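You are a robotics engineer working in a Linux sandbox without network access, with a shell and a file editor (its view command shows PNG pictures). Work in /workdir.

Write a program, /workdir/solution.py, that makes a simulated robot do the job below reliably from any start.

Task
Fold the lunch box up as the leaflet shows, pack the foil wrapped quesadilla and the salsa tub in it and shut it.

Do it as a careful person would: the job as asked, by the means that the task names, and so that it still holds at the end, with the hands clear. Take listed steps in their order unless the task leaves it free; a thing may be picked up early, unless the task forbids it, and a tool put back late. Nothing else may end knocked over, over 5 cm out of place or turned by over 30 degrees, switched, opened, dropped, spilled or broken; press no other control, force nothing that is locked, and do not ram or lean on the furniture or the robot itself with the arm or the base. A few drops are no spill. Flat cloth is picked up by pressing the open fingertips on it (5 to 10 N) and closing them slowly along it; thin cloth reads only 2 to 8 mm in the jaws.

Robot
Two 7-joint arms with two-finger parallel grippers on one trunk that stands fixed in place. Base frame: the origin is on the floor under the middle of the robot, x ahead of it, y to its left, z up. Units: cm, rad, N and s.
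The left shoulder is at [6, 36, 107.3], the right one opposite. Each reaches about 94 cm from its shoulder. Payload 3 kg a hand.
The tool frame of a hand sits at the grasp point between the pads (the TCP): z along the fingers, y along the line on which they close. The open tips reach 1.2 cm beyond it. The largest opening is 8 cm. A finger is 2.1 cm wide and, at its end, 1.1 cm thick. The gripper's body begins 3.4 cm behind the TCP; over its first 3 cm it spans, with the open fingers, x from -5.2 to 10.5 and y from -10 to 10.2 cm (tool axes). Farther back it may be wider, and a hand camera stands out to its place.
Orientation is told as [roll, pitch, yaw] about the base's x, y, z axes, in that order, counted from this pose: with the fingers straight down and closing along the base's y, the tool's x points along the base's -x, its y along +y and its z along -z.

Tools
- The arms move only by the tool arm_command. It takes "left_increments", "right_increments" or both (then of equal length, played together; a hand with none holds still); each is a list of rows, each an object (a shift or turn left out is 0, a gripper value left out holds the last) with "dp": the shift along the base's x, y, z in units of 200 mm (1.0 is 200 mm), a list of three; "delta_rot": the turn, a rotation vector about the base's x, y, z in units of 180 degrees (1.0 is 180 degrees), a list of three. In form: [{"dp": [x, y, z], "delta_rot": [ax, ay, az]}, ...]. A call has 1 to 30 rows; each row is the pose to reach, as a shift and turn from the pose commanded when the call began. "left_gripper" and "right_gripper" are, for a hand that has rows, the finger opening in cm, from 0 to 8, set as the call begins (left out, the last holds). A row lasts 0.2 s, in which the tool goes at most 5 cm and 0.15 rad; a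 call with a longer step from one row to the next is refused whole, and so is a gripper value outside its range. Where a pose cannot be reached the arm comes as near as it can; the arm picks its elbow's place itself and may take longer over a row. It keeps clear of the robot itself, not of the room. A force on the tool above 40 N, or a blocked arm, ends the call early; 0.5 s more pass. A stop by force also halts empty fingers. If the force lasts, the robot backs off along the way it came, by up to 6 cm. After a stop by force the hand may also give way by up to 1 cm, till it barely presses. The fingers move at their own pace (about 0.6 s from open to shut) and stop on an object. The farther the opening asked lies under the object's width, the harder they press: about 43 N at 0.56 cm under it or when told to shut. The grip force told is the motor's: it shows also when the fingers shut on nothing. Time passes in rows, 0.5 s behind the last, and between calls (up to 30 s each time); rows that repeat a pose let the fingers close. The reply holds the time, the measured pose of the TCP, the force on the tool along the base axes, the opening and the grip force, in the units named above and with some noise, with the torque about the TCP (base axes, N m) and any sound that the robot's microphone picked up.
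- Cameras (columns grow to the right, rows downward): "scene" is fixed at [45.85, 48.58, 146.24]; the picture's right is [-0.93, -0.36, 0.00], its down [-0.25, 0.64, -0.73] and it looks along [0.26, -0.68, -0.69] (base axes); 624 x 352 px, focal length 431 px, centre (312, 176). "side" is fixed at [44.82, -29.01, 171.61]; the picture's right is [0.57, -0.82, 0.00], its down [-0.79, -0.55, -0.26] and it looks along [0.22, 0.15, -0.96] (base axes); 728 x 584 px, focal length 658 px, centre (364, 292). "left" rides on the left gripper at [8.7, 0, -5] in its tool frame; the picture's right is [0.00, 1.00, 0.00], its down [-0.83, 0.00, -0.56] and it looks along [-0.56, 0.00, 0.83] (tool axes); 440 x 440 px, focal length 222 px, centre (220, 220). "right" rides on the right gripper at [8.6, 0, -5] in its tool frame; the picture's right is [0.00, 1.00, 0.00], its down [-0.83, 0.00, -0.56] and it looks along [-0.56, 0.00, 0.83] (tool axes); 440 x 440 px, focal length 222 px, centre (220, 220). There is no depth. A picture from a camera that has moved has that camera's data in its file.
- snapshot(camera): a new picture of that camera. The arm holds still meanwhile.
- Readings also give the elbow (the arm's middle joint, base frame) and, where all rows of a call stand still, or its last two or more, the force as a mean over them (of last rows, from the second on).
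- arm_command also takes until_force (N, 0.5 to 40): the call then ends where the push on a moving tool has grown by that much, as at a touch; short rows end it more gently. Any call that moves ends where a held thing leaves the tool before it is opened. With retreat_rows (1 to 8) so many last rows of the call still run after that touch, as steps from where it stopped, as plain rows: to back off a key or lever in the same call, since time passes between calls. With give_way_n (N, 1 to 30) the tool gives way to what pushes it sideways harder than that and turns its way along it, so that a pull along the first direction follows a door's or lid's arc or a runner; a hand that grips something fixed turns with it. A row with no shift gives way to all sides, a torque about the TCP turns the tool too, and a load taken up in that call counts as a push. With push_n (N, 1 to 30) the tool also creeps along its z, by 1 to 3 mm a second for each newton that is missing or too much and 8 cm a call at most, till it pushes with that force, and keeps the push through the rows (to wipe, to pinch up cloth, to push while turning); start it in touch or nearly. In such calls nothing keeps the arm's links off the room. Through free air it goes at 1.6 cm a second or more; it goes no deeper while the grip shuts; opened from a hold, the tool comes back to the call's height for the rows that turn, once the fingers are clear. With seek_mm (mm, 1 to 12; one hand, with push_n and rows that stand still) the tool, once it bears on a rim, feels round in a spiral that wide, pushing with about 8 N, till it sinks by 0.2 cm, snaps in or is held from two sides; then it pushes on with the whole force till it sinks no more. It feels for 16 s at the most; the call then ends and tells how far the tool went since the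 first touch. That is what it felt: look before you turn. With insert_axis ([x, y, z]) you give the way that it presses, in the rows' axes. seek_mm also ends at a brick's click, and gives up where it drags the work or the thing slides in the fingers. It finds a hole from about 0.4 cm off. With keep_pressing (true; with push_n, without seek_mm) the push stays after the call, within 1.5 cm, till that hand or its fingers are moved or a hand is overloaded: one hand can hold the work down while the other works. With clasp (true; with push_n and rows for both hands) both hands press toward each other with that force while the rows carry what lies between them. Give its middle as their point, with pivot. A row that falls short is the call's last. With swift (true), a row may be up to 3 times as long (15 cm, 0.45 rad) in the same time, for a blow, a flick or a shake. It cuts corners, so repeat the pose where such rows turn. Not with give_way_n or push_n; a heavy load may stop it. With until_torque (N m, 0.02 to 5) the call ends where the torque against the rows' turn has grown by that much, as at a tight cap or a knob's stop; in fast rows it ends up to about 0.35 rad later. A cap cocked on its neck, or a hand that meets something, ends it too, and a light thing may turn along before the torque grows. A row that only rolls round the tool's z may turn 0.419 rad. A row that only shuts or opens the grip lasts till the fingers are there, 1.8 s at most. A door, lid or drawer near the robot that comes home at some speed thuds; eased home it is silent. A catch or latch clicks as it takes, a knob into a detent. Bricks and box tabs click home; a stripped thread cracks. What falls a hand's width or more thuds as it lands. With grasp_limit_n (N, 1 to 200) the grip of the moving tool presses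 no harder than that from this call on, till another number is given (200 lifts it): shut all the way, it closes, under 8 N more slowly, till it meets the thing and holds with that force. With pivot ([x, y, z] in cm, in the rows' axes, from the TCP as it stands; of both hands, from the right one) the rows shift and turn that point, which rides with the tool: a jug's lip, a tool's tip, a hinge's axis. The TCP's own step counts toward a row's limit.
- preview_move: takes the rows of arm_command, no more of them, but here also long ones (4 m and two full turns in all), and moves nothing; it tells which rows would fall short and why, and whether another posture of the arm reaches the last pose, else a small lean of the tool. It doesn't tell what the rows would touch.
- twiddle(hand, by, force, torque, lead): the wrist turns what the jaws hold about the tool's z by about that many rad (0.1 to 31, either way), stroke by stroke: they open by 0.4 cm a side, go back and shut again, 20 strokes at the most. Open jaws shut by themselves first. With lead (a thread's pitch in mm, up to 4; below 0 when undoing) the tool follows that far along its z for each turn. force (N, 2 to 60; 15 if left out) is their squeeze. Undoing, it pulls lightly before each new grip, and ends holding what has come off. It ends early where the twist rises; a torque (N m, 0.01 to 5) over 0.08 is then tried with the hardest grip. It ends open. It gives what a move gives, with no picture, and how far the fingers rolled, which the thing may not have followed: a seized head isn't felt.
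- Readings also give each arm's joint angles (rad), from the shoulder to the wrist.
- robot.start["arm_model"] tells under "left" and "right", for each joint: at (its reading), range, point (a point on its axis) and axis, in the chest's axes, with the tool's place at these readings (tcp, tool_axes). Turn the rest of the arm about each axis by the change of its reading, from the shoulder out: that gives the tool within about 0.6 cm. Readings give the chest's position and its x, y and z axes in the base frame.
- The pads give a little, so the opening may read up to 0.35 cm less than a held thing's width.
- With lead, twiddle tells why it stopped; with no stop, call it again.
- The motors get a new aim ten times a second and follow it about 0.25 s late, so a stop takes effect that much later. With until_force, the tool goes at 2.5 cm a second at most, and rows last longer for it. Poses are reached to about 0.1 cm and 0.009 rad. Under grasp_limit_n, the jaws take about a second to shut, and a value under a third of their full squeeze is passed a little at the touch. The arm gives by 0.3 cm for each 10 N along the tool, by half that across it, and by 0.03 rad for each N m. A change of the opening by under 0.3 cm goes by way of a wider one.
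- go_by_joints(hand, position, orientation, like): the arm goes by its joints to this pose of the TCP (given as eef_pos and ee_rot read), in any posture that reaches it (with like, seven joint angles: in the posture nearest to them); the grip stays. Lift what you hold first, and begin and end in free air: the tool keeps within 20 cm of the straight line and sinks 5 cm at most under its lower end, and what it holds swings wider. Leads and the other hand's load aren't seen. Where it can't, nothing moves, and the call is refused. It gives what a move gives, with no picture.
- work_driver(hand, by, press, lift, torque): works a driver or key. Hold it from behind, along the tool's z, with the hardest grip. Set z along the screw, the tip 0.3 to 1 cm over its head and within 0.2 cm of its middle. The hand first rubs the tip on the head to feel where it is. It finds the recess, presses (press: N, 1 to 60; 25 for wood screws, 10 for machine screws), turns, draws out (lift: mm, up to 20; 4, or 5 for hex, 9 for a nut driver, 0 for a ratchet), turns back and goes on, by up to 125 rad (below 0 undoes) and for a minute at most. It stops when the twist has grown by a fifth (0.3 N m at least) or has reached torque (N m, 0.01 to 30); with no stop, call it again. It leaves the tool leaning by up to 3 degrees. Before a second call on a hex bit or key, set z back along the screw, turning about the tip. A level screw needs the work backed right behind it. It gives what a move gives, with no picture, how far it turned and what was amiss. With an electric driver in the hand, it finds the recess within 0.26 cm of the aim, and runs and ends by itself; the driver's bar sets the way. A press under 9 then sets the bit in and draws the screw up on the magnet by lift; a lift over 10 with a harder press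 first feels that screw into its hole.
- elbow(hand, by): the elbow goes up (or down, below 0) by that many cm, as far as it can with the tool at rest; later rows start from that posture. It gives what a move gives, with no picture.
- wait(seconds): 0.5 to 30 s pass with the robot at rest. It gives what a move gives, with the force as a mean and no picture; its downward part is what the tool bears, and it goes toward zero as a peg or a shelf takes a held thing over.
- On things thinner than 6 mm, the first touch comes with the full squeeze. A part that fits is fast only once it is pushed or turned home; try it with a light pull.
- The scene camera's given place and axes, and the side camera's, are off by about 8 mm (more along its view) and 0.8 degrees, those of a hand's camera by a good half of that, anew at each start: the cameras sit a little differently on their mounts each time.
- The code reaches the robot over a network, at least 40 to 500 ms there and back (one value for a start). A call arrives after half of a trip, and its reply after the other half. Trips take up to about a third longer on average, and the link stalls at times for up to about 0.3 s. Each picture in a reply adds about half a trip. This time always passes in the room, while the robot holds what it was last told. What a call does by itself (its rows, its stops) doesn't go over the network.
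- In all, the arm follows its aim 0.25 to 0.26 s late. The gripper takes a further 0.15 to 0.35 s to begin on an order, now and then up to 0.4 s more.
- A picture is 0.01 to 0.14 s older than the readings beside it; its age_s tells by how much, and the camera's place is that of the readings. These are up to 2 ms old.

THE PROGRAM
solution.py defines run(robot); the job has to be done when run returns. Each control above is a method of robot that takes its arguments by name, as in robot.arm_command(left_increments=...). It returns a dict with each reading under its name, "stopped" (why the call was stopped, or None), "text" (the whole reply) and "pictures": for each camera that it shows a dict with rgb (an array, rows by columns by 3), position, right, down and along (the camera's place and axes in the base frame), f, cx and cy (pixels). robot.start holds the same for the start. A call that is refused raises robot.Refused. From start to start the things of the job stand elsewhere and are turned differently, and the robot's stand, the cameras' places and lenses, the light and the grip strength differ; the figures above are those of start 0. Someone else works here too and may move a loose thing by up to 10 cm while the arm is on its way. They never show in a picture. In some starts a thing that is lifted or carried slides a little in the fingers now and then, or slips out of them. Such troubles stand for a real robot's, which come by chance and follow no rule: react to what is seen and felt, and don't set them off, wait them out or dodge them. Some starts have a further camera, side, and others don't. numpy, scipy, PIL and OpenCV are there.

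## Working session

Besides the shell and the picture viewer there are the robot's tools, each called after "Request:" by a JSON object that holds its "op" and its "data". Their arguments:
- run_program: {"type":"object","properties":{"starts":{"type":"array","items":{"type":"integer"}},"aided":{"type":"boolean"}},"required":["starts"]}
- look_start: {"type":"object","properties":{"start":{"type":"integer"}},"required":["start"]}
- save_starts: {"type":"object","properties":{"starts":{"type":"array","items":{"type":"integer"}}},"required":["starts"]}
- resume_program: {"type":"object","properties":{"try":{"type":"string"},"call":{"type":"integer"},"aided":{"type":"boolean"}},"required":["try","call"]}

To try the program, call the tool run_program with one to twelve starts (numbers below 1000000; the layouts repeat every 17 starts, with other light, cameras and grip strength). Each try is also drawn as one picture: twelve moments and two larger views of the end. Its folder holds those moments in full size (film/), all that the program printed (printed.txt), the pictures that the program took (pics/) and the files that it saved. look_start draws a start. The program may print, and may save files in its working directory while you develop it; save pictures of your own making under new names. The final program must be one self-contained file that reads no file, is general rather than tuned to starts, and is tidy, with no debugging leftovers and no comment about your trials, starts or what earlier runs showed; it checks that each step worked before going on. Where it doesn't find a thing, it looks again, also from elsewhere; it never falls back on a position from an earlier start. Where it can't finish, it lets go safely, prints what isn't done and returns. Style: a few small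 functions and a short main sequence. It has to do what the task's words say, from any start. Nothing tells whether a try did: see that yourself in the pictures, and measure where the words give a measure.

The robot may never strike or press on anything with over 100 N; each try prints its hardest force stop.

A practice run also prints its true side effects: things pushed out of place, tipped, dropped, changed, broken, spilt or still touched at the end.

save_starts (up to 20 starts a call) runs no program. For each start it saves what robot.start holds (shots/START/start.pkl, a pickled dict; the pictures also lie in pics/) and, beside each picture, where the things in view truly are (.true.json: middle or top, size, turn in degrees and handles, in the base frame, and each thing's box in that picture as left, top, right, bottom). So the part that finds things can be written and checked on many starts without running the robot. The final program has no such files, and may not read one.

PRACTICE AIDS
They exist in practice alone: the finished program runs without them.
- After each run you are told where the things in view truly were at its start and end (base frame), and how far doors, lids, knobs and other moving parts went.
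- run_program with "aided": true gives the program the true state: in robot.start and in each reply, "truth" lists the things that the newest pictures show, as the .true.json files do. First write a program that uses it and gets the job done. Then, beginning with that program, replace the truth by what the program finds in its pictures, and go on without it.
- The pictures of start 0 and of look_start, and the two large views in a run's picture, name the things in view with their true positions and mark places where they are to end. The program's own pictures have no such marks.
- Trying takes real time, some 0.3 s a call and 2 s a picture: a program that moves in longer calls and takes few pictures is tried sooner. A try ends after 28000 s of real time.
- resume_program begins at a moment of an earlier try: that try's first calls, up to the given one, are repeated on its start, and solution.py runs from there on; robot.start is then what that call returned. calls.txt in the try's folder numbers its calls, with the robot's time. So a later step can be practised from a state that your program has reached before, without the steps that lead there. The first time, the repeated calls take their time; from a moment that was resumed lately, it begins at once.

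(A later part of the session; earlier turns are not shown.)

```bash
cd /workdir; ls dev runs | head -150
```

```text
dev:
common.py
drag.py
e1.py
e10.py
e11.py
e12.py
e13.py
e14.py
e15.py
e16.py
e2.py
e3.py
e4.py
e5.py
e6.py
e7.py
e8.py
e9.py
handview.py
kin.py
lib.py
mock.py
model.py
outline.py
q.py
s1.py
s2.py
s3.py
s4.py
t1.py
t10.py
t11.py
t12.py
t2.py
t3.py
t4.py
t5.py
t6.py
t7.py
t8.py
t9.py

runs:
002_start5
003_start5
004_start5
005_start5
006_start5
007_start5
008_start5
009_start5
010_start14
011_start14
012_start5
013_start0
014_start5
015_start5
016_start5
017_start14
018_start14
019_start14
020_start14
021_start14
022_start14
023_start14
024_start14
024_start9
025_start14
026_start14
027_start14
028_start14
029_start14
030_start14
031_start14
032_start14
033_start14
034_start14
035_start14
036_start14
037_start14
038_start14
039_start14
040_start14
041_start14
042_start14
043_start14
044_start14
045_start14
046_start14
047_start14
048_start14
049_start14
050_start14
051_start14
052_start14
053_start14
054_start14
055_start14
056_start14
057_start14
058_start14
059_start14
060_start14
061_start14
062_start14
```

```bash
cd /workdir; cat dev/lib.py
```

```text
import numpy as np, cv2, pickle
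from scipy.spatial.transform import Rotation as Rot
from scipy.optimize import least_squares
np.set_printoptions(precision=2, suppress=True, linewidth=200)
LOG = open('log.txt', 'w')
def say(*a): print(*a, file=LOG, flush=True)
DOWN = np.diag([-1., 1., -1.])
def rot(axis, deg):
    a = np.asarray(axis, float); return Rot.from_rotvec(a/np.linalg.norm(a)*np.radians(deg)).as_matrix()
X, Y, Z = np.eye(3)
class Halt(Exception): pass
class Rig:
    def __init__(s, robot):
        s.robot = robot; s.r = robot.start; s.cmd = {}; s.n = 0; s.truth = {}
        for h in ('left', 'right'): s.cmd[h] = s.meas(h)
        s.note(s.r)
    def note(s, r):
        t = r.get('truth')
        if t:
            if isinstance(t, dict): t = t.get('things', t)
            for x in t: s.truth[x['name']] = x
            s.fresh = {x['name'] for x in t}
    def meas(s, h):
        return np.array(s.r[h+'_eef_pos'], float), Rot.from_euler('xyz', s.r[h+'_ee_rot']).as_matrix() @ DOWN
    def force(s, h): return np.array(s.r[h+'_contact_force'])
    def rows(s, paths, step=4.5, turn=0.14):
        hands = list(paths); n = max(len(p) for p in paths.values())
        cur = {h: s.cmd[h] for h in hands}; out = {h: [] for h in hands}
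        for i in range(n):
            nxt = {h: paths[h][min(i, len(paths[h])-1)] for h in hands}
            rv = {h: Rot.from_matrix(nxt[h][1] @ cur[h][1].T).as_rotvec() for h in hands}
            k = int(np.ceil(max(1, *[max(np.linalg.norm(nxt[h][0]-cur[h][0])/step, np.linalg.norm(rv[h])/turn) for h in hands])))
            for j in range(1, k+1):
                for h in hands:
                    out[h].append((cur[h][0]+(nxt[h][0]-cur[h][0])*j/k, Rot.from_rotvec(rv[h]*j/k).as_matrix() @ cur[h][1]))
            cur = nxt
        return out
    def move(s, left=None, right=None, step=4.5, turn=0.14, grip=None, soft=False, **kw):
        paths = {h: ([p] if isinstance(p, tuple) else p) for h, p in (('left', left), ('right', right)) if p is not None}
        rows = s.rows(paths, step, turn); n = len(next(iter(rows.values())))
        for i in range(0, n, 30):
            a = dict(kw)
            for h in rows:
                p0, R0 = s.cmd[h]
                a[h+'_increments'] = [dict(dp=((p-p0)/20).tolist(), delta_rot=(Rot.from_matrix(R @ R0.T).as_rotvec()/np.pi).tolist()) for p, R in rows[h][i:i+30]]
                if grip is not None and i == 0:
                    g = grip.get(h) if isinstance(grip, dict) else grip
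                    if g is not None: a[h+'_gripper'] = g
            s.r = s.robot.arm_command(**a); s.n += 1; s.note(s.r)
            for h in rows: s.cmd[h] = rows[h][i:i+30][-1]
            extra = [l for l in s.r['text'].split('\n') if ':' not in l[:22] and not l.startswith(('left_', 'right_', 'stops so far')) and 'joints allow' not in l and l]
            if extra and not s.r['stopped']: say('   NOTE', ' '.join(extra)[:400])
            for h in ('left', 'right'):
                off = np.linalg.norm(s.meas(h)[0]-s.cmd[h][0])
                if s.r['stopped'] or (h in rows and ('push_n' in kw or 'give_way_n' in kw or extra)):
                    if h in rows and extra and not s.r['stopped']: say('   short by', s.meas(h)[0]-s.cmd[h][0], 'q', np.array(s.r[h+'_joint angles']))
                    s.cmd[h] = s.meas(h)
            bad = any('out of reach' in l for l in extra) or s.r['stopped']
            if s.r['stopped']: say('   STOP', s.r['stopped'][:160])
            if bad and not soft: s.log('HALT'); raise Halt
            if bad: return False
        return True
    def log(s, tag='', hands='lr', B=None):
        o = f'[{s.n}] {tag}:'
        f = lambda v, n=2: ' '.join(f'{x:.{n}f}' for x in v)
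        for h in ('left', 'right'):
            if h[0] not in hands: continue
            p, R = s.meas(h); F = s.force(h); d = p-s.cmd[h][0]
            if not hasattr(s, 'last'): s.last = {}
            if h in s.last and np.linalg.norm(p-s.last[h]) < .05 and np.linalg.norm(F) < 2: continue
            s.last[h] = p
            e = np.degrees(np.linalg.norm(Rot.from_matrix(R @ s.cmd[h][1].T).as_rotvec()))
            if B: p, F, d = B.local(p), B.R.T @ F, B.R.T @ d
            o += f' {h[0]}[{f(p)}] F[{f(F,1)}] g{s.r[h+"_finger_gap"]:.2f}' + (f' e[{f(d)}] {e:.1f}d' if np.linalg.norm(d) > .15 or e > 1 else '')
        for h in ('left', 'right'):
            q = s.r[h+'_joint angles']
            if abs(q[4]) > 2.4 or q[5] < -.4: o += f' q{h[0]}[{f(q,1)}]'
        say(o + s.astr())
    def astr(s):
        if not s.truth: return ''
        ab = lambda n: ''.join(w[0] for w in n[10:].split()).upper() if n != 'lunch box lid' else 'LID'
        b = s.truth['lunch box']
        return ' | ' + ' '.join(f"{ab(n)}={t['now']:.0f}{'' if n in s.fresh else '?'}" for n, t in sorted(s.truth.items()) if 'now' in t and abs(t['now']) > 1.5) + f" @{b['centre'][0]},{b['centre'][1]},{b['yaw']:.0f}" + (f" tilt{b['tilt']}" if b['tilt'] else '')
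    def snap(s, cam, name=None):
        r = s.robot.snapshot(camera=cam); s.n += 1; s.note(r); p = r['pictures'][cam]
        if name: pickle.dump(p, open(name+'.pkl', 'wb'))
        return p
class Box:
    def __init__(s, c, yaw, z=74.0, k=1):
        s.o = np.array([c[0], c[1], z]); s.R = rot(Z, yaw) @ np.diag([k, 1, 1]); s.yaw = yaw; s.k = k
    def side(s, k): return Box(s.o, s.yaw, s.o[2], k)
    def moved(s, u, v): return Box(s.o+s.R @ [u, v, 0], s.yaw, s.o[2], s.k)
    def pose(s, p, R, tip=(0, 0, 1.2)):
        Rw = s.R @ R
        return s.o + s.R @ np.asarray(p, float) - Rw @ np.asarray(tip, float), Rw @ np.diag([1, s.k, 1])
    def local(s, p): return s.R.T @ (np.asarray(p) - s.o)
def hand(cam, lean=0., roll=0.):
    """box-frame orientation; cam: azimuth (deg) of the camera side; lean>0: wrist leans away from the camera side"""
    return rot(Z, cam+180) @ rot(Y, lean) @ rot(X, roll) @ DOWN
def truebox(g):
    t = g.truth['lunch box']; return Box(t['centre'], t['yaw'])
def hold(g, h, n=4, **kw): return g.move(**{h: [g.cmd[h]]*n}, **kw)
def shift(g, h, d, **kw): return g.move(**{h: (g.cmd[h][0]+np.asarray(d, float), g.cmd[h][1])}, **kw)

def sind(a): return np.sin(np.radians(a))
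def cosd(a): return np.cos(np.radians(a))
class Crease:
    """2-D frame across a crease: s outward along the table, w up."""
    def __init__(s, B, at, out, cam):
        s.B = B; s.at = np.array([at[0], at[1], 0.]); s.e = np.array([out[0], out[1], 0.]); s.R0 = hand(cam)
        s.k = np.sign(s.R0[:, 1] @ s.e)
    def pose(s, x, w, tilt, side=0., depth=1.2):
        """the tool point (side outward, depth along the fingers) at (x, w); tilt>0: wrist leans inward"""
        return s.B.pose(s.at+s.e*x+Z*w, rot(np.cross(s.e, Z), tilt) @ s.R0, (0, s.k*side, depth))
DN = [0, 0, -1]
def info(g, h, C):
    p, R = g.meas(h); e = C.B.R @ C.e
    say('     tilt %.2f' % np.degrees(np.arcsin(R[:, 2] @ e)), 'torque %.2f' % (np.array(g.r[h+'_wrist_torque']) @ np.cross(e, Z)), 'gf', g.r[h+'_grasp_force'], 't', g.r['time_s'])
def lowest(R, gap=0.):
    """how far the fingertips reach below the TCP"""
    return -1.2*R[2, 2]+0.9*abs(R[2, 0])+(gap/2+1.1)*abs(R[2, 1])
def stand(B, u, v, w, R, gap=0.):
    """pose with the middle of the tips over (u, v) and their lowest point at w"""
    p, Rw = B.pose((u, v, 0), R); p[2] = B.o[2]+w+lowest(Rw, gap); return p, Rw
def sync(g, h): g.cmd[h] = g.meas(h)
def exact(g, h, pose, tol=0.07, **kw):
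    g.move(**{h: pose}, **kw); pose = pose[-1] if isinstance(pose, list) else pose
    if np.linalg.norm(g.meas(h)[0]-pose[0]) > tol: sync(g, h); g.move(**{h: pose})
def nudge(g, h, d, n=3):
    p, R = g.cmd[h]; return g.move(**{h: [(p+d, R)]*n})
def press(g, h, P=20, above=0.5):
    """from just above the card: down, then as deep as gives P, with no push sideways"""
    shift(g, h, -Z*(above+P/50), step=0.2)
    for i in range(3):
        e = g.force(h)-Z*P
        if np.abs(e).max() < 2.2: break
        nudge(g, h, np.clip(e/[50, 50, 32], -.4, .4))
def pad_on(g, h, C, r, tilt=-4):
    """the outer pad down on the table and against the edge"""
    w = 0.03-1.1*sind(tilt)
    exact(g, h, [C.pose(r+0.7, 3, tilt, 4), C.pose(r+0.7, w+0.2, tilt, 4)], grip=8)
    exact(g, h, [C.pose(r+0.6, w, tilt, 4), C.pose(r-0.4, w, tilt, 4)], step=0.3)
def pad_bear(g, h, C, N=5):
    e = C.B.R @ C.e
    for i in range(4):
        F = g.force(h) @ e if i else 0
        if F > N-1.5: return True
        nudge(g, h, -e*(N-F)/25, 4)
    return False
def arc(g, h, C, r, angles, bow=0.35, roll=lambda a: 0):
    """carry the pad's edge on a circle about the crease, from where it bears"""
    p, R = g.cmd[h]; e = C.B.R @ C.e; T = np.array([0, C.k*4, 1.2]); q = p+R @ T; path = []
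    for a in angles:
        rr = r-bow*min(1, a/12); R1 = rot(np.cross(e, Z), roll(a)) @ R
        path.append((q+e*(rr*cosd(a)-r)+Z*rr*sind(a)-R1 @ (T-[0, 0, np.clip((a-20)/30, 0, 1)]), R1))
    return path
def preview(g, **paths):
    a = {}
    for h, rows in paths.items():
        p0, R0 = g.cmd[h]
        a[h+'_increments'] = [dict(dp=((p-p0)/20).tolist(), delta_rot=(Rot.from_matrix(R @ R0.T).as_rotvec()/np.pi).tolist()) for p, R in rows]
    return g.robot.preview_move(**a)['text']
def feasible(g, L, Rr):
    """each hand comes in from its own side"""
    t = preview(g, left=[(L[0]+[0, 20, 8], L[1]), (L[0]+[0, 20, 8], L[1]), L], right=[(Rr[0]+[0, -10, 8], Rr[1]), Rr, Rr])
    return t

def chain(g, h, q):
    """tool place, tool axes, Jacobian and elbow for these joint angles"""
    m = g.robot.start['arm_model'][h]; R = np.eye(3); t = np.array(g.robot.start['chest position'], float); A = []; P = []
    for a, p, d in zip(np.array(m['axis']), np.array(m['point']), q-m['at']):
        A.append(R @ a); P.append(R @ p+t); r = rot(a, np.degrees(d)); t = t+R @ (p-r @ p); R = R @ r
    tcp = R @ m['tcp']+t; A = np.array(A)
    return tcp, R @ np.array(m['tool_axes']).T, np.c_[np.cross(A, tcp-P), 20*A].T, P[3]
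def posture(g, h, pose, inward=0.):
    """joint angles for a pose with the elbow up, or that many cm toward the other arm"""
    p, R = pose; k = 1 if h == 'left' else -1; lo, hi = np.array(g.robot.start['arm_model'][h]['range']).T
    az = np.arctan2(p[1]-36*k, p[0]-6); q7 = (k*(np.arctan2(R[1, 0], R[0, 0])-az)+np.pi+3.93) % (2*np.pi)-3.93
    q0 = np.array([-k*az, .3, 0, 2.2, 0, .6, q7]); side = k*np.array([np.sin(az), -np.cos(az), 0])
    def cost(q):
        tcp, axes, _, elbow = chain(g, h, q)
        return np.r_[tcp-p, 20*Rot.from_matrix(axes @ R.T).as_rotvec(), .2*((elbow-[6, 36*k, 0]) @ side-inward), .05*(q-q0)]
    return least_squares(cost, np.clip(q0, lo+.1, hi-.1), bounds=(lo+.05, hi-.05), xtol=1e-4, ftol=1e-4).x
def joints_to(g, h, pose, inward=0.):
    like = posture(g, h, pose, inward)
    g.r = g.robot.go_by_joints(hand=h, position=pose[0].tolist(), orientation=Rot.from_matrix(pose[1] @ DOWN).as_euler('xyz').tolist(), like=like.tolist())
    g.n += 1; g.note(g.r); sync(g, h)
    if g.r['stopped'] or np.abs(like-g.r[h+'_joint angles']).max() > .2: say('   J', h, np.array(g.r[h+'_joint angles']), 'like', like, g.r['stopped'])
def margin(g, h, pose, d):
    """how far this pose can be shifted along d before the robot objects"""
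    rows = [(pose[0]+np.asarray(d, float)*k, pose[1]) for k in range(0, 12)]
    t = preview(g, **{h: rows}); i = t.find('row'); say('   margin', t[i:i+130].replace('\n', ' ') if 'short' in t else 'all ok')
def fly(g, h, pose, inward=0., up=12, grip=None):
    """up, by joints to above the pose, and down to it"""
    top = pose[0][2]+up; p, R = g.cmd[h]
    if p[2] < top-.5: g.move(**{h: (np.r_[p[:2], top], R)})
    joints_to(g, h, (np.r_[pose[0][:2], top], pose[1]), inward)
    if up or grip is not None: g.move(**{h: pose}, grip=grip)
```

```bash
cd /workdir; for f in drag s2 s3 s4 e13 e14 e16; do echo "#### $f"; cat dev/$f.py; done; cat mk.sh lg.sh
```

```text
#### drag
def wrap(a): return (a+180) % 360-180
PAIRS = [((-10.3, 7.5), (10.3, 7.5))]
def drag(g, B, T, P=7, gain=1.25):
    a = np.clip(wrap(T.yaw-B.yaw)*gain, -70, 70)
    az = lambda p: B.yaw+np.degrees(np.arctan2(p[0][1]-p[1][1], p[0][0]-p[1][0]))
    pair = min([p[::k] for p in PAIRS for k in (1, -1)], key=lambda p: abs(wrap(az(p)-90+a/2)))
    c = np.array([0, 4., 0]); c0 = B.o+B.R @ c; d = (T.o+T.R @ c-c0)*gain
    def at(f, w):
        Bf = Box(c0+d*f-rot(Z, B.yaw+a*f) @ c, B.yaw+a*f)
        return {h: Bf.pose((*p, w), hand(az(pair)-B.yaw+k)) for h, p, k in zip(('left', 'right'), pair, (0, 180))}
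    g.move(**at(0, 6), grip=0); g.move(**at(0, 0.7), step=2)
    g.move(**{h: [g.cmd[h]]*5 for h in g.cmd}, push_n=P)
    w = {h: g.cmd[h][0][2]-at(0, 0)[h][0][2] for h in g.cmd}
    g.move(**{h: [at(f, w[h])[h] for f in np.linspace(0, 1, 8)[1:]] for h in g.cmd}, step=1.0, soft=True); g.log(f'dragged {a:.0f} {d}')
    while g.meas('left')[0][2] < 78: g.move(**{h: [(g.cmd[h][0]+Z*d, g.cmd[h][1]) for d in (.2, .5, 1.5, 6)] for h in g.cmd}, soft=True)
def place(g, T):
    for i in range(6):
        B = truebox(g)
        if abs(wrap(T.yaw-B.yaw)) < 4 and np.linalg.norm(T.o-B.o) < 1.5: break
        drag(g, B, T)
#### s2
def pad_path(C, L, gap, steps):
    """steps: (flap angle, outward roll, overlap, bite)"""
    out = []
    for a, ro, o, bite in steps:
        r = L-bite
        if a < 90-ro: x, w = r*cosd(a)+.15*sind(a)-o*sind(ro), .15+r*sind(a)-.15*cosd(a)-o*cosd(ro)
        else: x, w = (r-o)*cosd(a)+.15*sind(a), .15+(r-o)*sind(a)-.15*cosd(a)
        out.append(C.pose(x, w, -ro, gap/2))
    return out
def wall_grip(B, u, fold, tilt=0., depth=2.2, cam=180, lean=None):
    lean = LEAN if lean is None else lean
    """closed fingers on the front wall; the floor may be tipped up about the back crease"""
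    c = np.array([u, 5.27-10.54*cosd(tilt), .15+10.54*sind(tilt)]); a = fold+tilt
    return B.pose(c+(4.93-depth)*np.array([0, -cosd(a), sind(a)]), rot(X, 90-a) @ hand(cam, lean))
def reseat(g, h, pose):
    g.move(**{h: [pose]*2}, grip=1.0); exact(g, h, pose); g.move(**{h: [pose]*2}, grip=0)
U0, LEAN, IN = -6.1, -8, -7
def front_up(g, ro=17, G=7, L=4.93):
    B = truebox(g); C = Crease(B, (U0, -5.27), (0, -1), 180); C.R0 = hand(180, LEAN); H = hand(0, -6)
    fly(g, 'left', C.pose(L+1.5, 4, -ro, G/2), IN, 6, G); fly(g, 'right', stand(B, 6, 5.8, 4, H), -7, 4, 8)
    exact(g, 'right', stand(B, 6, 5.8, 0.8, H))
    exact(g, 'left', pad_path(C, L, G, [(0, ro, 1.2, -1.5), (0, ro, 1.2, -.6), (0, ro, 1.2, .4)]), step=0.5)
    press(g, 'right', 26); g.log('held', B=B)
    B = B.moved(0, .5); C = Crease(B, (U0, -5.27), (0, -1), 180); C.R0 = hand(180, LEAN)
    g.move(left=pad_path(C, L, G, [(a, ro, np.interp(a, (25, 60), (1.2, 2.2)), np.interp(a, (0, 12, 40), (0, .2, .1))) for a in (3, 7, 12, 18, 25, 32, 39, 46, 53, 60, 67)]), step=1.0); g.log('up', B=B)
    for gap in (4.5, 2, 0):
        g.move(left=pad_path(C, L, max(gap, .3), [(69, ro, 2.2, 0)]), grip=gap)
    g.log('gripped', B=B); return B
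def tip_floor(g, B):
    H = hand(270, 30)
    shift(g, 'right', Z*1.6, step=.5); g.move(right=[stand(B, 11.4, 12, 3, hand(0)), stand(B, 11.4, 12, 3, H), stand(B, 11.4, 7.8, 1.5, H)])
    exact(g, 'right', stand(B, 11.4, 7.8, .8, H)); press(g, 'right', 14)
    g.move(left=[wall_grip(B, U0, 69-t, t) for t in range(0, 69, 4)], step=1.5); g.log('tipped', B=B)
    g.move(left=[wall_grip(B, U0, 69-t, t) for t in range(60, 19, -5)], step=1.5)
    shift(g, 'right', Z*1.6, step=.5); g.move(right=[stand(B, 11.4, 10, 8, H), stand(B, 11.4, 20, 14, H)])
    g.move(left=[wall_grip(B, U0, a, t) for a, t in ((65, 5), (80, 2.5), (88, 2))]); reseat(g, 'left', wall_grip(B, U0, 90)); g.log('seated', B=B)
    g.move(left=[wall_grip(B, U0, a) for a in (95, 100, 105, 110, 114, 118)], step=1.5); g.log('swung', B=B)
    g.move(left=[wall_grip(B, U0, a) for a in range(112, 71, -8)]); let_go(g, 'left')
def carry(g, h, d):
    p, R = g.cmd[h]; g.move(**{h: [(p+Z*.3, R), (p+d+Z*.3, R), (p+d, R)]}, step=2.5)
def let_go(g, h, up=6, gap=2.5):
    g.move(**{h: [g.cmd[h]]*2}, grip=gap); shift(g, h, -g.cmd[h][1][:, 2]*up)
def pin(g, h, B, P=20, inward=0):
    H = hand(180, -8)
    fly(g, h, stand(B, -17, 0, 4, H), inward, 7, 6); exact(g, h, stand(B, -17, 0, .8, H)); press(g, h, P)
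def tip_arc(B, v0, k, u, steps, H):
    """closed fingertips over the crease at v0 whose flap lies toward k; steps: (angle, radius)"""
    return [B.pose((u, v0+k*(r*cosd(a)+.15*sind(a)), .15+r*sind(a)-.15*cosd(a)), H, (-k*np.sign(H[1, 0]), 0, 1.2)) for a, r in steps]
def lid_over(g, B, u=3.5):
    H = hand(270, 20)
    def edge(a, o, back=0):
        return B.pose(np.array([u, 5.27+back+19.7*cosd(a), .15+19.7*sind(a)])+o*H[:, 2], H, (-np.sign(H[1, 0]), 0, 1.2))
    a0 = int(g.truth['lunch box back wall']['now'])
    o0 = min(4, 19.7*sind(a0)-1.5); ov = lambda a: np.interp(a, (a0, 70), (o0, 2))
    fly(g, 'right', edge(a0, -3, 1.5), 0, 5, 0); g.move(right=edge(a0, o0, 1.5))
    g.move(right=[edge(a, ov(a)) for a in range(a0, 56, 5)], step=2.5); g.log('lid 55', B=B)
    g.move(right=[edge(a, ov(a)) for a in range(60, 71, 5)], step=2.5); g.log('lid 70', B=B)
    rad = lambda a: np.interp(a, (75, 110, 140), (17.7, 16, 12))
    g.move(right=tip_arc(B, 5.27, 1, u, [(a, rad(a)) for a in range(75, 141, 5)], H), step=2.5); g.log('lid 140', B=B)
    g.move(right=tip_arc(B, 5.27, 1, u, [(146, 12)], H), step=.5); g.log('lid 147', B=B)
    g.move(right=tip_arc(B, 5.27, 1, u, [(a, rad(a)) for a in range(140, 64, -5)]+[(65, 23)], H), step=3); g.log('lid free', B=B)

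def unpin(g, h): shift(g, h, Z*1.6, step=.5); shift(g, h, Z*9)
def take_wall(g, h, B, lean, u=-5.3, inward=0):
    """B is mirrored so that this hand is on its left"""
    P = lambda a, d=2.2: wall_grip(B, u, a, depth=d, lean=lean)
    d = B.R @ [0, -1.2, 0]; Q = lambda depth: (P(88, depth)[0]+d, P(88)[1])
    fly(g, h, Q(-1), inward, 2, 6); g.move(**{h: Q(2.2)}, step=2)
    g.move(**{h: [P(88)]*2}, grip=3); g.move(**{h: [P(88)]*2}, grip=0); g.log('taken', B=B)
def to_work(g, T):
    B = truebox(g); fly(g, 'right', (np.array([50, -32, 98.]), rot(Z, -90) @ hand(0)), 6, 0); take_wall(g, 'left', B, -4, inward=-7)
    P = lambda b, z: (lambda p, R: (p+Z*z, R))(*wall_grip(b, -5.3, 88, lean=-4))
    g.move(left=[P(B, .4), P(T, .4)], step=2.5); g.move(left=P(T, 0), step=.3); let_go(g, 'left'); g.log('carried', B=T)
def ear_frame(s, wall, a):
    R = rot(X, s*wall); c = np.array([8, s*5.27, .15]); return c, R @ rot(-Y, a)
def ear_pose(B, s, wall, a, r, z, H, gap):
    c, R = ear_frame(s, wall, a); n = R[:, 2]; q = c+R @ [r, s*z, -.15]
    V = np.array([(x, 0 if gap else y*(1.1+.41*d), -d) for x in (-1, 1) for y in (-1, 1) for d in (0, 2)]) @ H.T
    return B.pose(q-n*(V @ n).max(), H, (0, -np.sign(H[:, 1] @ n)*gap/2, 1.2))
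def ears(g, h, B, top=135, inward=0):
    def back(a, G=7):
        H = hand(-np.interp(a, (0, 85), (0, 85)), -np.interp(a, (0, 60, 110), (29, 17, 5)), np.interp(a, (0, 60, 110), (5, 10, 18)))
        return ear_pose(B, 1, 72+10*cosd(a)*(a > 0), a, np.interp(a, (0, 40, 80, 100), (4.1, 3.6, 3.6, 3.9)), 2.2, H, G)
    p, R = back(-18); fly(g, h, (p+B.R @ [8, 0, 10], R), inward, 0, 7)
    g.move(**{h: [(p+B.R @ [5, 0, 3], R), (p+B.R @ [3, 0, 0], R), (p, R)]}, step=3); g.log('behind', B=B)
    g.move(**{h: [back(a) for a in range(-10, 51, 10)]}, step=1.2); g.log('back 50', B=B)
    g.move(**{h: [back(52, 7), back(54, 6), back(56, 4.5)]+[back(a, 4) for a in range(60, 91, 10)]}, step=1.2, grip=4); g.log('back 90', B=B)
    g.move(**{h: [back(a, 4) for a in range(100, top+1, 5)]}, step=1.2); g.log('back top', B=B)
    p, R = back(70, 4); g.move(**{h: [back(a, 4) for a in range(130, 69, -10)]+[(p+B.R @ [1, -1, 6], R)]}, step=2); g.log('back free', B=B)
    H = hand(270, 5, 20); front = lambda a: ear_pose(B, -1, 76+10*cosd(a)*(a > 0), a, 3.2, 2.0, H, 0)
    p, R = front(0); p = p+B.R @ [0, -1.2, 0]
    g.move(**{h: [(p+Z*6, R), (p, R)]+[front(a) for a in range(0, 51, 10)]}, grip=0, step=1.5); g.log('front 50', B=B)
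    g.move(**{h: [front(a) for a in range(60, 91, 10)]}, step=1.2); g.log('front 90', B=B)
    g.move(**{h: [front(a) for a in range(100, top+1, 5)]}, step=1.2); g.log('front top', B=B)
    p, R = front(70); g.move(**{h: [front(a) for a in range(130, 69, -10)]+[(p+Z*6, R)]}, step=2); g.log('front free', B=B)

def front_over(g, h, B, inward=-3):
    H = hand(270, -10); arc = lambda A: tip_arc(B, -5.27, -1, 6, [(a, np.interp(a, (60, 90), (3.4, 3.8))) for a in A], H)
    p, R = arc([60])[0]; p = p+B.R @ [0, -1.8, 0]; fly(g, h, (p, R), inward, 5, 0)
    g.move(**{h: arc(range(60, 133, 6))}, step=1.2); g.log('over', B=B)
    g.move(**{h: arc([141])}, step=.3); g.log('over more', B=B)
    g.move(**{h: arc(range(130, 69, -10))+[(p+B.R @ [3, 0, 5], R), (p+B.R @ [10, 0, 9], R)]}, step=2); g.log('over free', B=B)
#### s3
def against(B, q, n, H, gap=0., reach=1.5):
    """the finger on the -n side of the hand touches the plane through q from the n side"""
    k = -np.sign(H[:, 1] @ n) if gap else 0
    V = np.array([(x, y*(1.1+.41*d) if y*k >= 0 else 0, -d) for x in (-1, 1) for y in (-1, 1) for d in (0, reach)]) @ H.T
    return B.pose(q+n*(-V @ n).max(), H, (0, k*gap/2, 1.2))
HU, HL = -5.2, -27
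def grip_at(B, fold=82, depth=2.2): return wall_grip(B, HU, fold, depth=depth, lean=HL)
def to_work(g, T):
    B = truebox(g); fly(g, 'right', (np.array([50, -32, 98.]), rot(Z, -90) @ hand(0)), 6, 0)
    P = lambda b, a, d=2.2, z=0: (lambda p, R: (p+Z*z, R))(*wall_grip(b, HU, a, depth=d, lean=-4))
    fly(g, 'left', P(B, 76, -1), -7, 2, 6); g.move(left=P(B, 76), step=2)
    g.move(left=[P(B, 76)]*2, grip=3); g.move(left=[P(B, 76)]*2, grip=0); g.log('taken', B=B)
    g.move(left=[P(B, 80, z=.4), P(T, 82, z=.4)], step=2.5); g.move(left=P(T, 82), step=.3)
    g.move(left=[g.cmd['left']]*2, grip=.9); exact(g, 'left', grip_at(T)); g.move(left=[grip_at(T)]*2, grip=0); g.log('carried', B=T)
def hand_over(g, h, o, B, inward):
    """B is mirrored so that the new holder h is on its left"""
    fly(g, h, grip_at(B, depth=-1), inward, 3, 2.5); exact(g, h, grip_at(B), step=2); g.move(**{h: [grip_at(B)]*2}, grip=0); g.log('both', B=B)
    let_go(g, o); g.log('over', B=B)
def ear_at(s, wall, a, r, z):
    c, R = ear_frame(s, wall, a); return c+R @ [r, s*z, -.15], -R[:, 2]
def front_ear(g, h, B, inward, top=145):
    H = hand(-20, -22); at = lambda a: against(B, *ear_at(-1, 82, a, 3.3, 2.2), H, reach=2)
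    p, R = at(0); fly(g, h, (p-B.R @ Y*1.2, R), inward, 5, 0)
    g.move(**{h: [at(a) for a in range(0, 91, 10)]}, step=1.5); g.log('front 90', B=B)
    g.move(**{h: [at(a) for a in range(97, top+1, 6)]}, step=1.2); g.log('front top', B=B)
    p, R = at(70); g.move(**{h: [at(a) for a in range(130, 69, -10)]+[(p-R[:, 2]*6, R)]}, step=2); g.log('front free', B=B)
def back_pose(B, a, G):
    H = hand(-np.interp(a, (0, 85), (0, 85)), -np.interp(a, (0, 60, 110), (32, 17, 5)), np.interp(a, (0, 60, 110), (0, 12, 25)))
    p, R = against(B, *ear_at(1, 70+10*cosd(a)*(a > 0), a, np.interp(a, (0, 40, 80, 100), (4.2, 3.7, 3.6, 3.9)), 2.2), H, G, 2)
    p[2] = max(p[2], B.o[2]+.9+lowest(R, G)); return p, R
def back_ear(g, h, B, top=145):
    back = lambda a, G=2.5: back_pose(B, a, G)
    p, R = back(-22, 7); g.move(**{h: [(p+B.R @ [6, -3, 6], R), (p+B.R @ [5, .7, 3], R), (p+B.R @ [2.5, .7, 0], R), (p+B.R @ [0, .7, 0], R)]}, step=3, grip=7); g.log('behind', B=B)
    g.move(**{h: [back(a, 7) for a in range(-10, 51, 10)]}, step=1.2); g.log('back 50', B=B)
    g.move(**{h: [back(52, 7), back(54, 5.5), back(56, 3.5)]+[back(a) for a in range(60, 91, 10)]}, step=1.2, grip=2.5); g.log('back 90', B=B)
    g.move(**{h: [back(a) for a in range(97, top+1, 6)]}, step=1.2); g.log('back top', B=B)
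    p, R = back(70); g.move(**{h: [back(a) for a in range(130, 69, -10)]+[(p+B.R @ [2, -1, 6], R)]}, step=2); g.log('back free', B=B)
def side_up(g, h, o, B, inward):
    def grip(f):
        p, R = grip_at(B, 78); return p+Z*3.5*f, B.R @ rot(-Y, 8*f) @ B.R.T @ R
    g.move(**{o: [grip(0), grip(1)]}, step=1); g.log('lifted', B=B)
    H0 = hand(0, -28); v = -3
    edge = lambda u, z, over: B.pose(np.array([u, v, z])+over*H0[:, 2], H0, (-np.sign(H0[0, 0]), 0, 1.2))
    arc = lambda a, over: edge(8.33+10.75*cosd(a), .15+10.75*sind(a), over)
    fly(g, h, edge(21, 6.3, -2), inward, 3, 0); g.move(**{h: [edge(21, 6.3, 3.5), edge(19.7, 6.3, 3.5)]}, step=2)
    F = np.linspace(0, 1, 8)
    g.move(**{h: [edge(19.5-2.9*f**1.5, 6.3+.8*f, 3.3) for f in F], o: [grip(1-f) for f in F]}, step=.7); g.log('level', B=B)
    g.move(**{h: [arc(a, np.interp(a, (40, 70), (3.3, 2))) for a in range(45, 71, 5)]}, step=1.5); g.log('flap 70', B=B)
    out = lambda a: (np.array([8.33+9*cosd(a)+.15*sind(a), -1.5, .15+9*sind(a)-.15*cosd(a)]), np.array([sind(a), 0, -cosd(a)]))
    H = lambda f: hand(-90*f, -28*(1-f), 20*f); F = np.linspace(0, 1, 13)
    g.move(**{h: [against(B, *out(72+16*f), H(f)) for f in F]}); g.move(**{o: grip_at(B, 90)}, turn=.05); g.log('flap 88', B=B)
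def roll_over(g, h, B):
    H = hand(270, 0, 20); v = -1.5
    at = lambda b, r, c: (np.array([c[0]-r*sind(b)+.15*cosd(b), v, c[1]+r*cosd(b)+.15*sind(b)]), np.array([cosd(b), 0, sind(b)]))
    g.move(**{h: [against(B, *at(b, 3.9, (8.2, 5.5)), H) for b in range(0, 51, 10)]}, step=1); g.log('b 50', B=B)
    k = -np.sign(H[0, 1]); pad = lambda u, z, gap, ro=18: B.pose((u, 0, z), hand(270, 0, ro), (0, k*gap/2, 1.2))
    g.move(**{h: [pad(6.2, 7.6, G) for G in (0, 2, 4, 5.5)]+[pad(5.6, 6.8, 5.5, 12), pad(5.2, 5.8, 5.5, 7)]}, grip=5.5, step=1.2); g.log('b 85', B=B)
    g.move(**{h: pad(5, 4.4, 5.5, 6)}, step=.5); g.log('b 105', B=B)
    g.move(**{h: [pad(5, 4.4, 3.7, 6)]*2+[pad(5, 2.8, 3.7, 6)]}, grip=3.7, step=.5); g.log('b 135', B=B)
    g.move(**{h: [pad(6.2, 2.2, 2.4, 6)]*2}, grip=2.4, step=.5); g.log('b 155', B=B)
    g.move(**{h: [pad(7.62, 1.9, 1, 5)]*2}, grip=0, step=.5, grasp_limit_n=15); g.log('pinch', B=B)
    g.move(**{h: [pad(7.62, 1.3, 1, 5)]}, step=.2); g.log('down', B=B)
    g.move(**{h: [pad(7.62, .7, 1, 5)]}, step=.2); g.log('down', B=B)
    g.move(**{h: [g.cmd[h]]*3}, grip=0, grasp_limit_n=200); g.log('hard', B=B)
#### s4
H0 = hand(0, -28)
def flap_edge(B, a, over, v=-3., out=0.):
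    return B.pose(np.array([8.33+10.75*cosd(a)+out, v, .15+10.75*sind(a)])+over*H0[:, 2], H0, (-np.sign(H0[0, 0]), 0, 1.2))
def flap_lift(g, h, o, B, inward, grip0):
    def grip(f):
        p, R = grip0; return p+Z*4.3*f, B.R @ rot(-Y, 6*f) @ B.R.T @ R
    g.move(**{o: [grip(0), grip(1)]}, step=1); g.log('lifted', B=B)
    edge = lambda u, z, over: B.pose(np.array([u, -3, z])+over*H0[:, 2], H0, (-np.sign(H0[0, 0]), 0, 1.2))
    fly(g, h, edge(21, 6.3, -2), inward, 3, 0); g.move(**{h: [edge(21, 6.3, 3.5), edge(19.7, 6.3, 3.5)]}, step=2)
    F = np.linspace(0, 1, 8)
    g.move(**{h: [edge(19.5-2.9*f**1.5, 6.3+.8*f, 3.3) for f in F], o: [grip(1-f) for f in F]}, step=.7); g.log('level', B=B)
    g.move(**{h: [flap_edge(B, a, np.interp(a, (40, 70), (3.3, 2))) for a in range(45, 71, 5)]}, step=1.5); g.log('flap 70', B=B)
def flap_free(g, h, B):
    g.move(**{h: [flap_edge(B, a, 2.5) for a in range(60, 29, -10)]+[flap_edge(B, 28, 2.5, out=2), flap_edge(B, 28, -5, out=2)]}, step=2); g.log('flap free', B=B)
def flap_again(g, h, B, inward):
    fly(g, h, flap_edge(B, 28, -2, out=2.5), inward, 4, 0)
    g.move(**{h: [flap_edge(B, 28, 2.8, out=2.5)]+[flap_edge(B, a, np.interp(a, (40, 70), (2.8, 2))) for a in range(30, 71, 5)]}, step=1.5); g.log('flap 70', B=B)
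def flap_stand(g, h, B):
    out = lambda a: (np.array([8.33+9*cosd(a)+.15*sind(a), -1.5, .15+9*sind(a)-.15*cosd(a)]), np.array([sind(a), 0, -cosd(a)]))
    H = lambda f: hand(-90*f, -28*(1-f), 20*f); F = np.linspace(0, 1, 13)
    g.move(**{h: [against(B, *out(72+16*f), H(f)) for f in F]}); g.log('flap 88', B=B)
def presser(B, u, v, z): return B.pose((u, v, z), hand(180, 70), (-1.05, 0, 1.2))
def press_ears(g, h, B, inward=0):
    fly(g, h, presser(B, 9.5, 2.3, 9), inward, 4, 1); exact(g, h, presser(B, 8.1, 2.3, 5.4), step=2); g.log('above', B=B)
    g.move(**{h: [g.cmd[h]]*5}, push_n=4, insert_axis=DN); g.log('touch', B=B)
    z = g.cmd[h][0][2]-presser(B, 8.1, 0, 0)[0][2]
    g.move(**{h: [presser(B, 8.1-.3*f, 2.3*(1-f), z-.5*f-.7*f*f) for f in np.linspace(0, 1, 21)[1:]]}, push_n=5, insert_axis=DN); g.log('arc', B=B)
    g.move(**{h: [g.cmd[h]]*5}, push_n=16, insert_axis=DN, keep_pressing=True); g.log('pressed', B=B)
def hand_to(g, h, o, P, inward):
    fly(g, h, P(-1), inward, 3, 2.5); exact(g, h, P(2.2), step=2); g.move(**{h: [P(2.2)]*2}, grip=0); g.log('both')
    let_go(g, o)
#### e13
def run(robot):
    g = Rig(robot)
    try:
        place(g, Box((32.2, -9), -90)); g.log('placed')
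        B = front_up(g); tip_floor(g, B)
        B = truebox(g); pin(g, 'left', B, inward=-5); g.log('pinned', B=B)
        lid_over(g, B); unpin(g, 'left'); T = Box((50, -10), -90); to_work(g, T)
        B = truebox(g); pin(g, 'left', B); g.log('pinned', B=B); ears(g, 'right', B, inward=6); unpin(g, 'left'); g.log('ears')
    except Halt: say([l for l in g.r['text'].split('\n') if 'lean' in l])
#### e14
def run(robot):
    g = Rig(robot)
    try:
        unpin(g, 'left'); B = Box((50, -10), -90); to_work(g, B); M = B.side(-1)
        front_ear(g, 'right', B, 2); back_ear(g, 'right', B)
        hand_over(g, 'right', 'left', M, -1)
        front_ear(g, 'left', M, -10); back_ear(g, 'left', M); g.log('ears done')
        side_up(g, 'left', 'right', M, -10); roll_over(g, 'left', M)
    except Halt: say([l for l in g.r['text'].split('\n') if 'lean' in l])
#### e16
def run(robot):
    g = Rig(robot)
    try:
        g.log('start'); B = truebox(g); M = B.side(-1); W = lambda a, d=2.2: wall_grip(M, -3.5, a, depth=d, lean=-12)
        back_ear(g, 'left', M); p, R = g.cmd['right']; c = B.o+B.R @ [0, -5.27, .15]; T = B.R @ rot(X, -8) @ B.R.T
        g.move(right=(c+T @ (p-c), T @ R), turn=.05); g.log('ears done', B=M)
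        press_ears(g, 'left', M, -4); let_go(g, 'right'); g.log('let go', B=B); B = truebox(g)
        flap_again(g, 'right', B, 2); flap_stand(g, 'right', B); roll_over(g, 'right', B)
    except Halt: say([l for l in g.r['text'].split('\n') if 'lean' in l])
#!/bin/bash
cd /workdir; cat dev/lib.py "$@" > solution.py; python3 -m py_compile solution.py
#!/bin/bash
cd /workdir; d=$(ls -d runs/* | tail -${1:-1}); for x in $d; do echo $x; cat $x/log.txt; done
```

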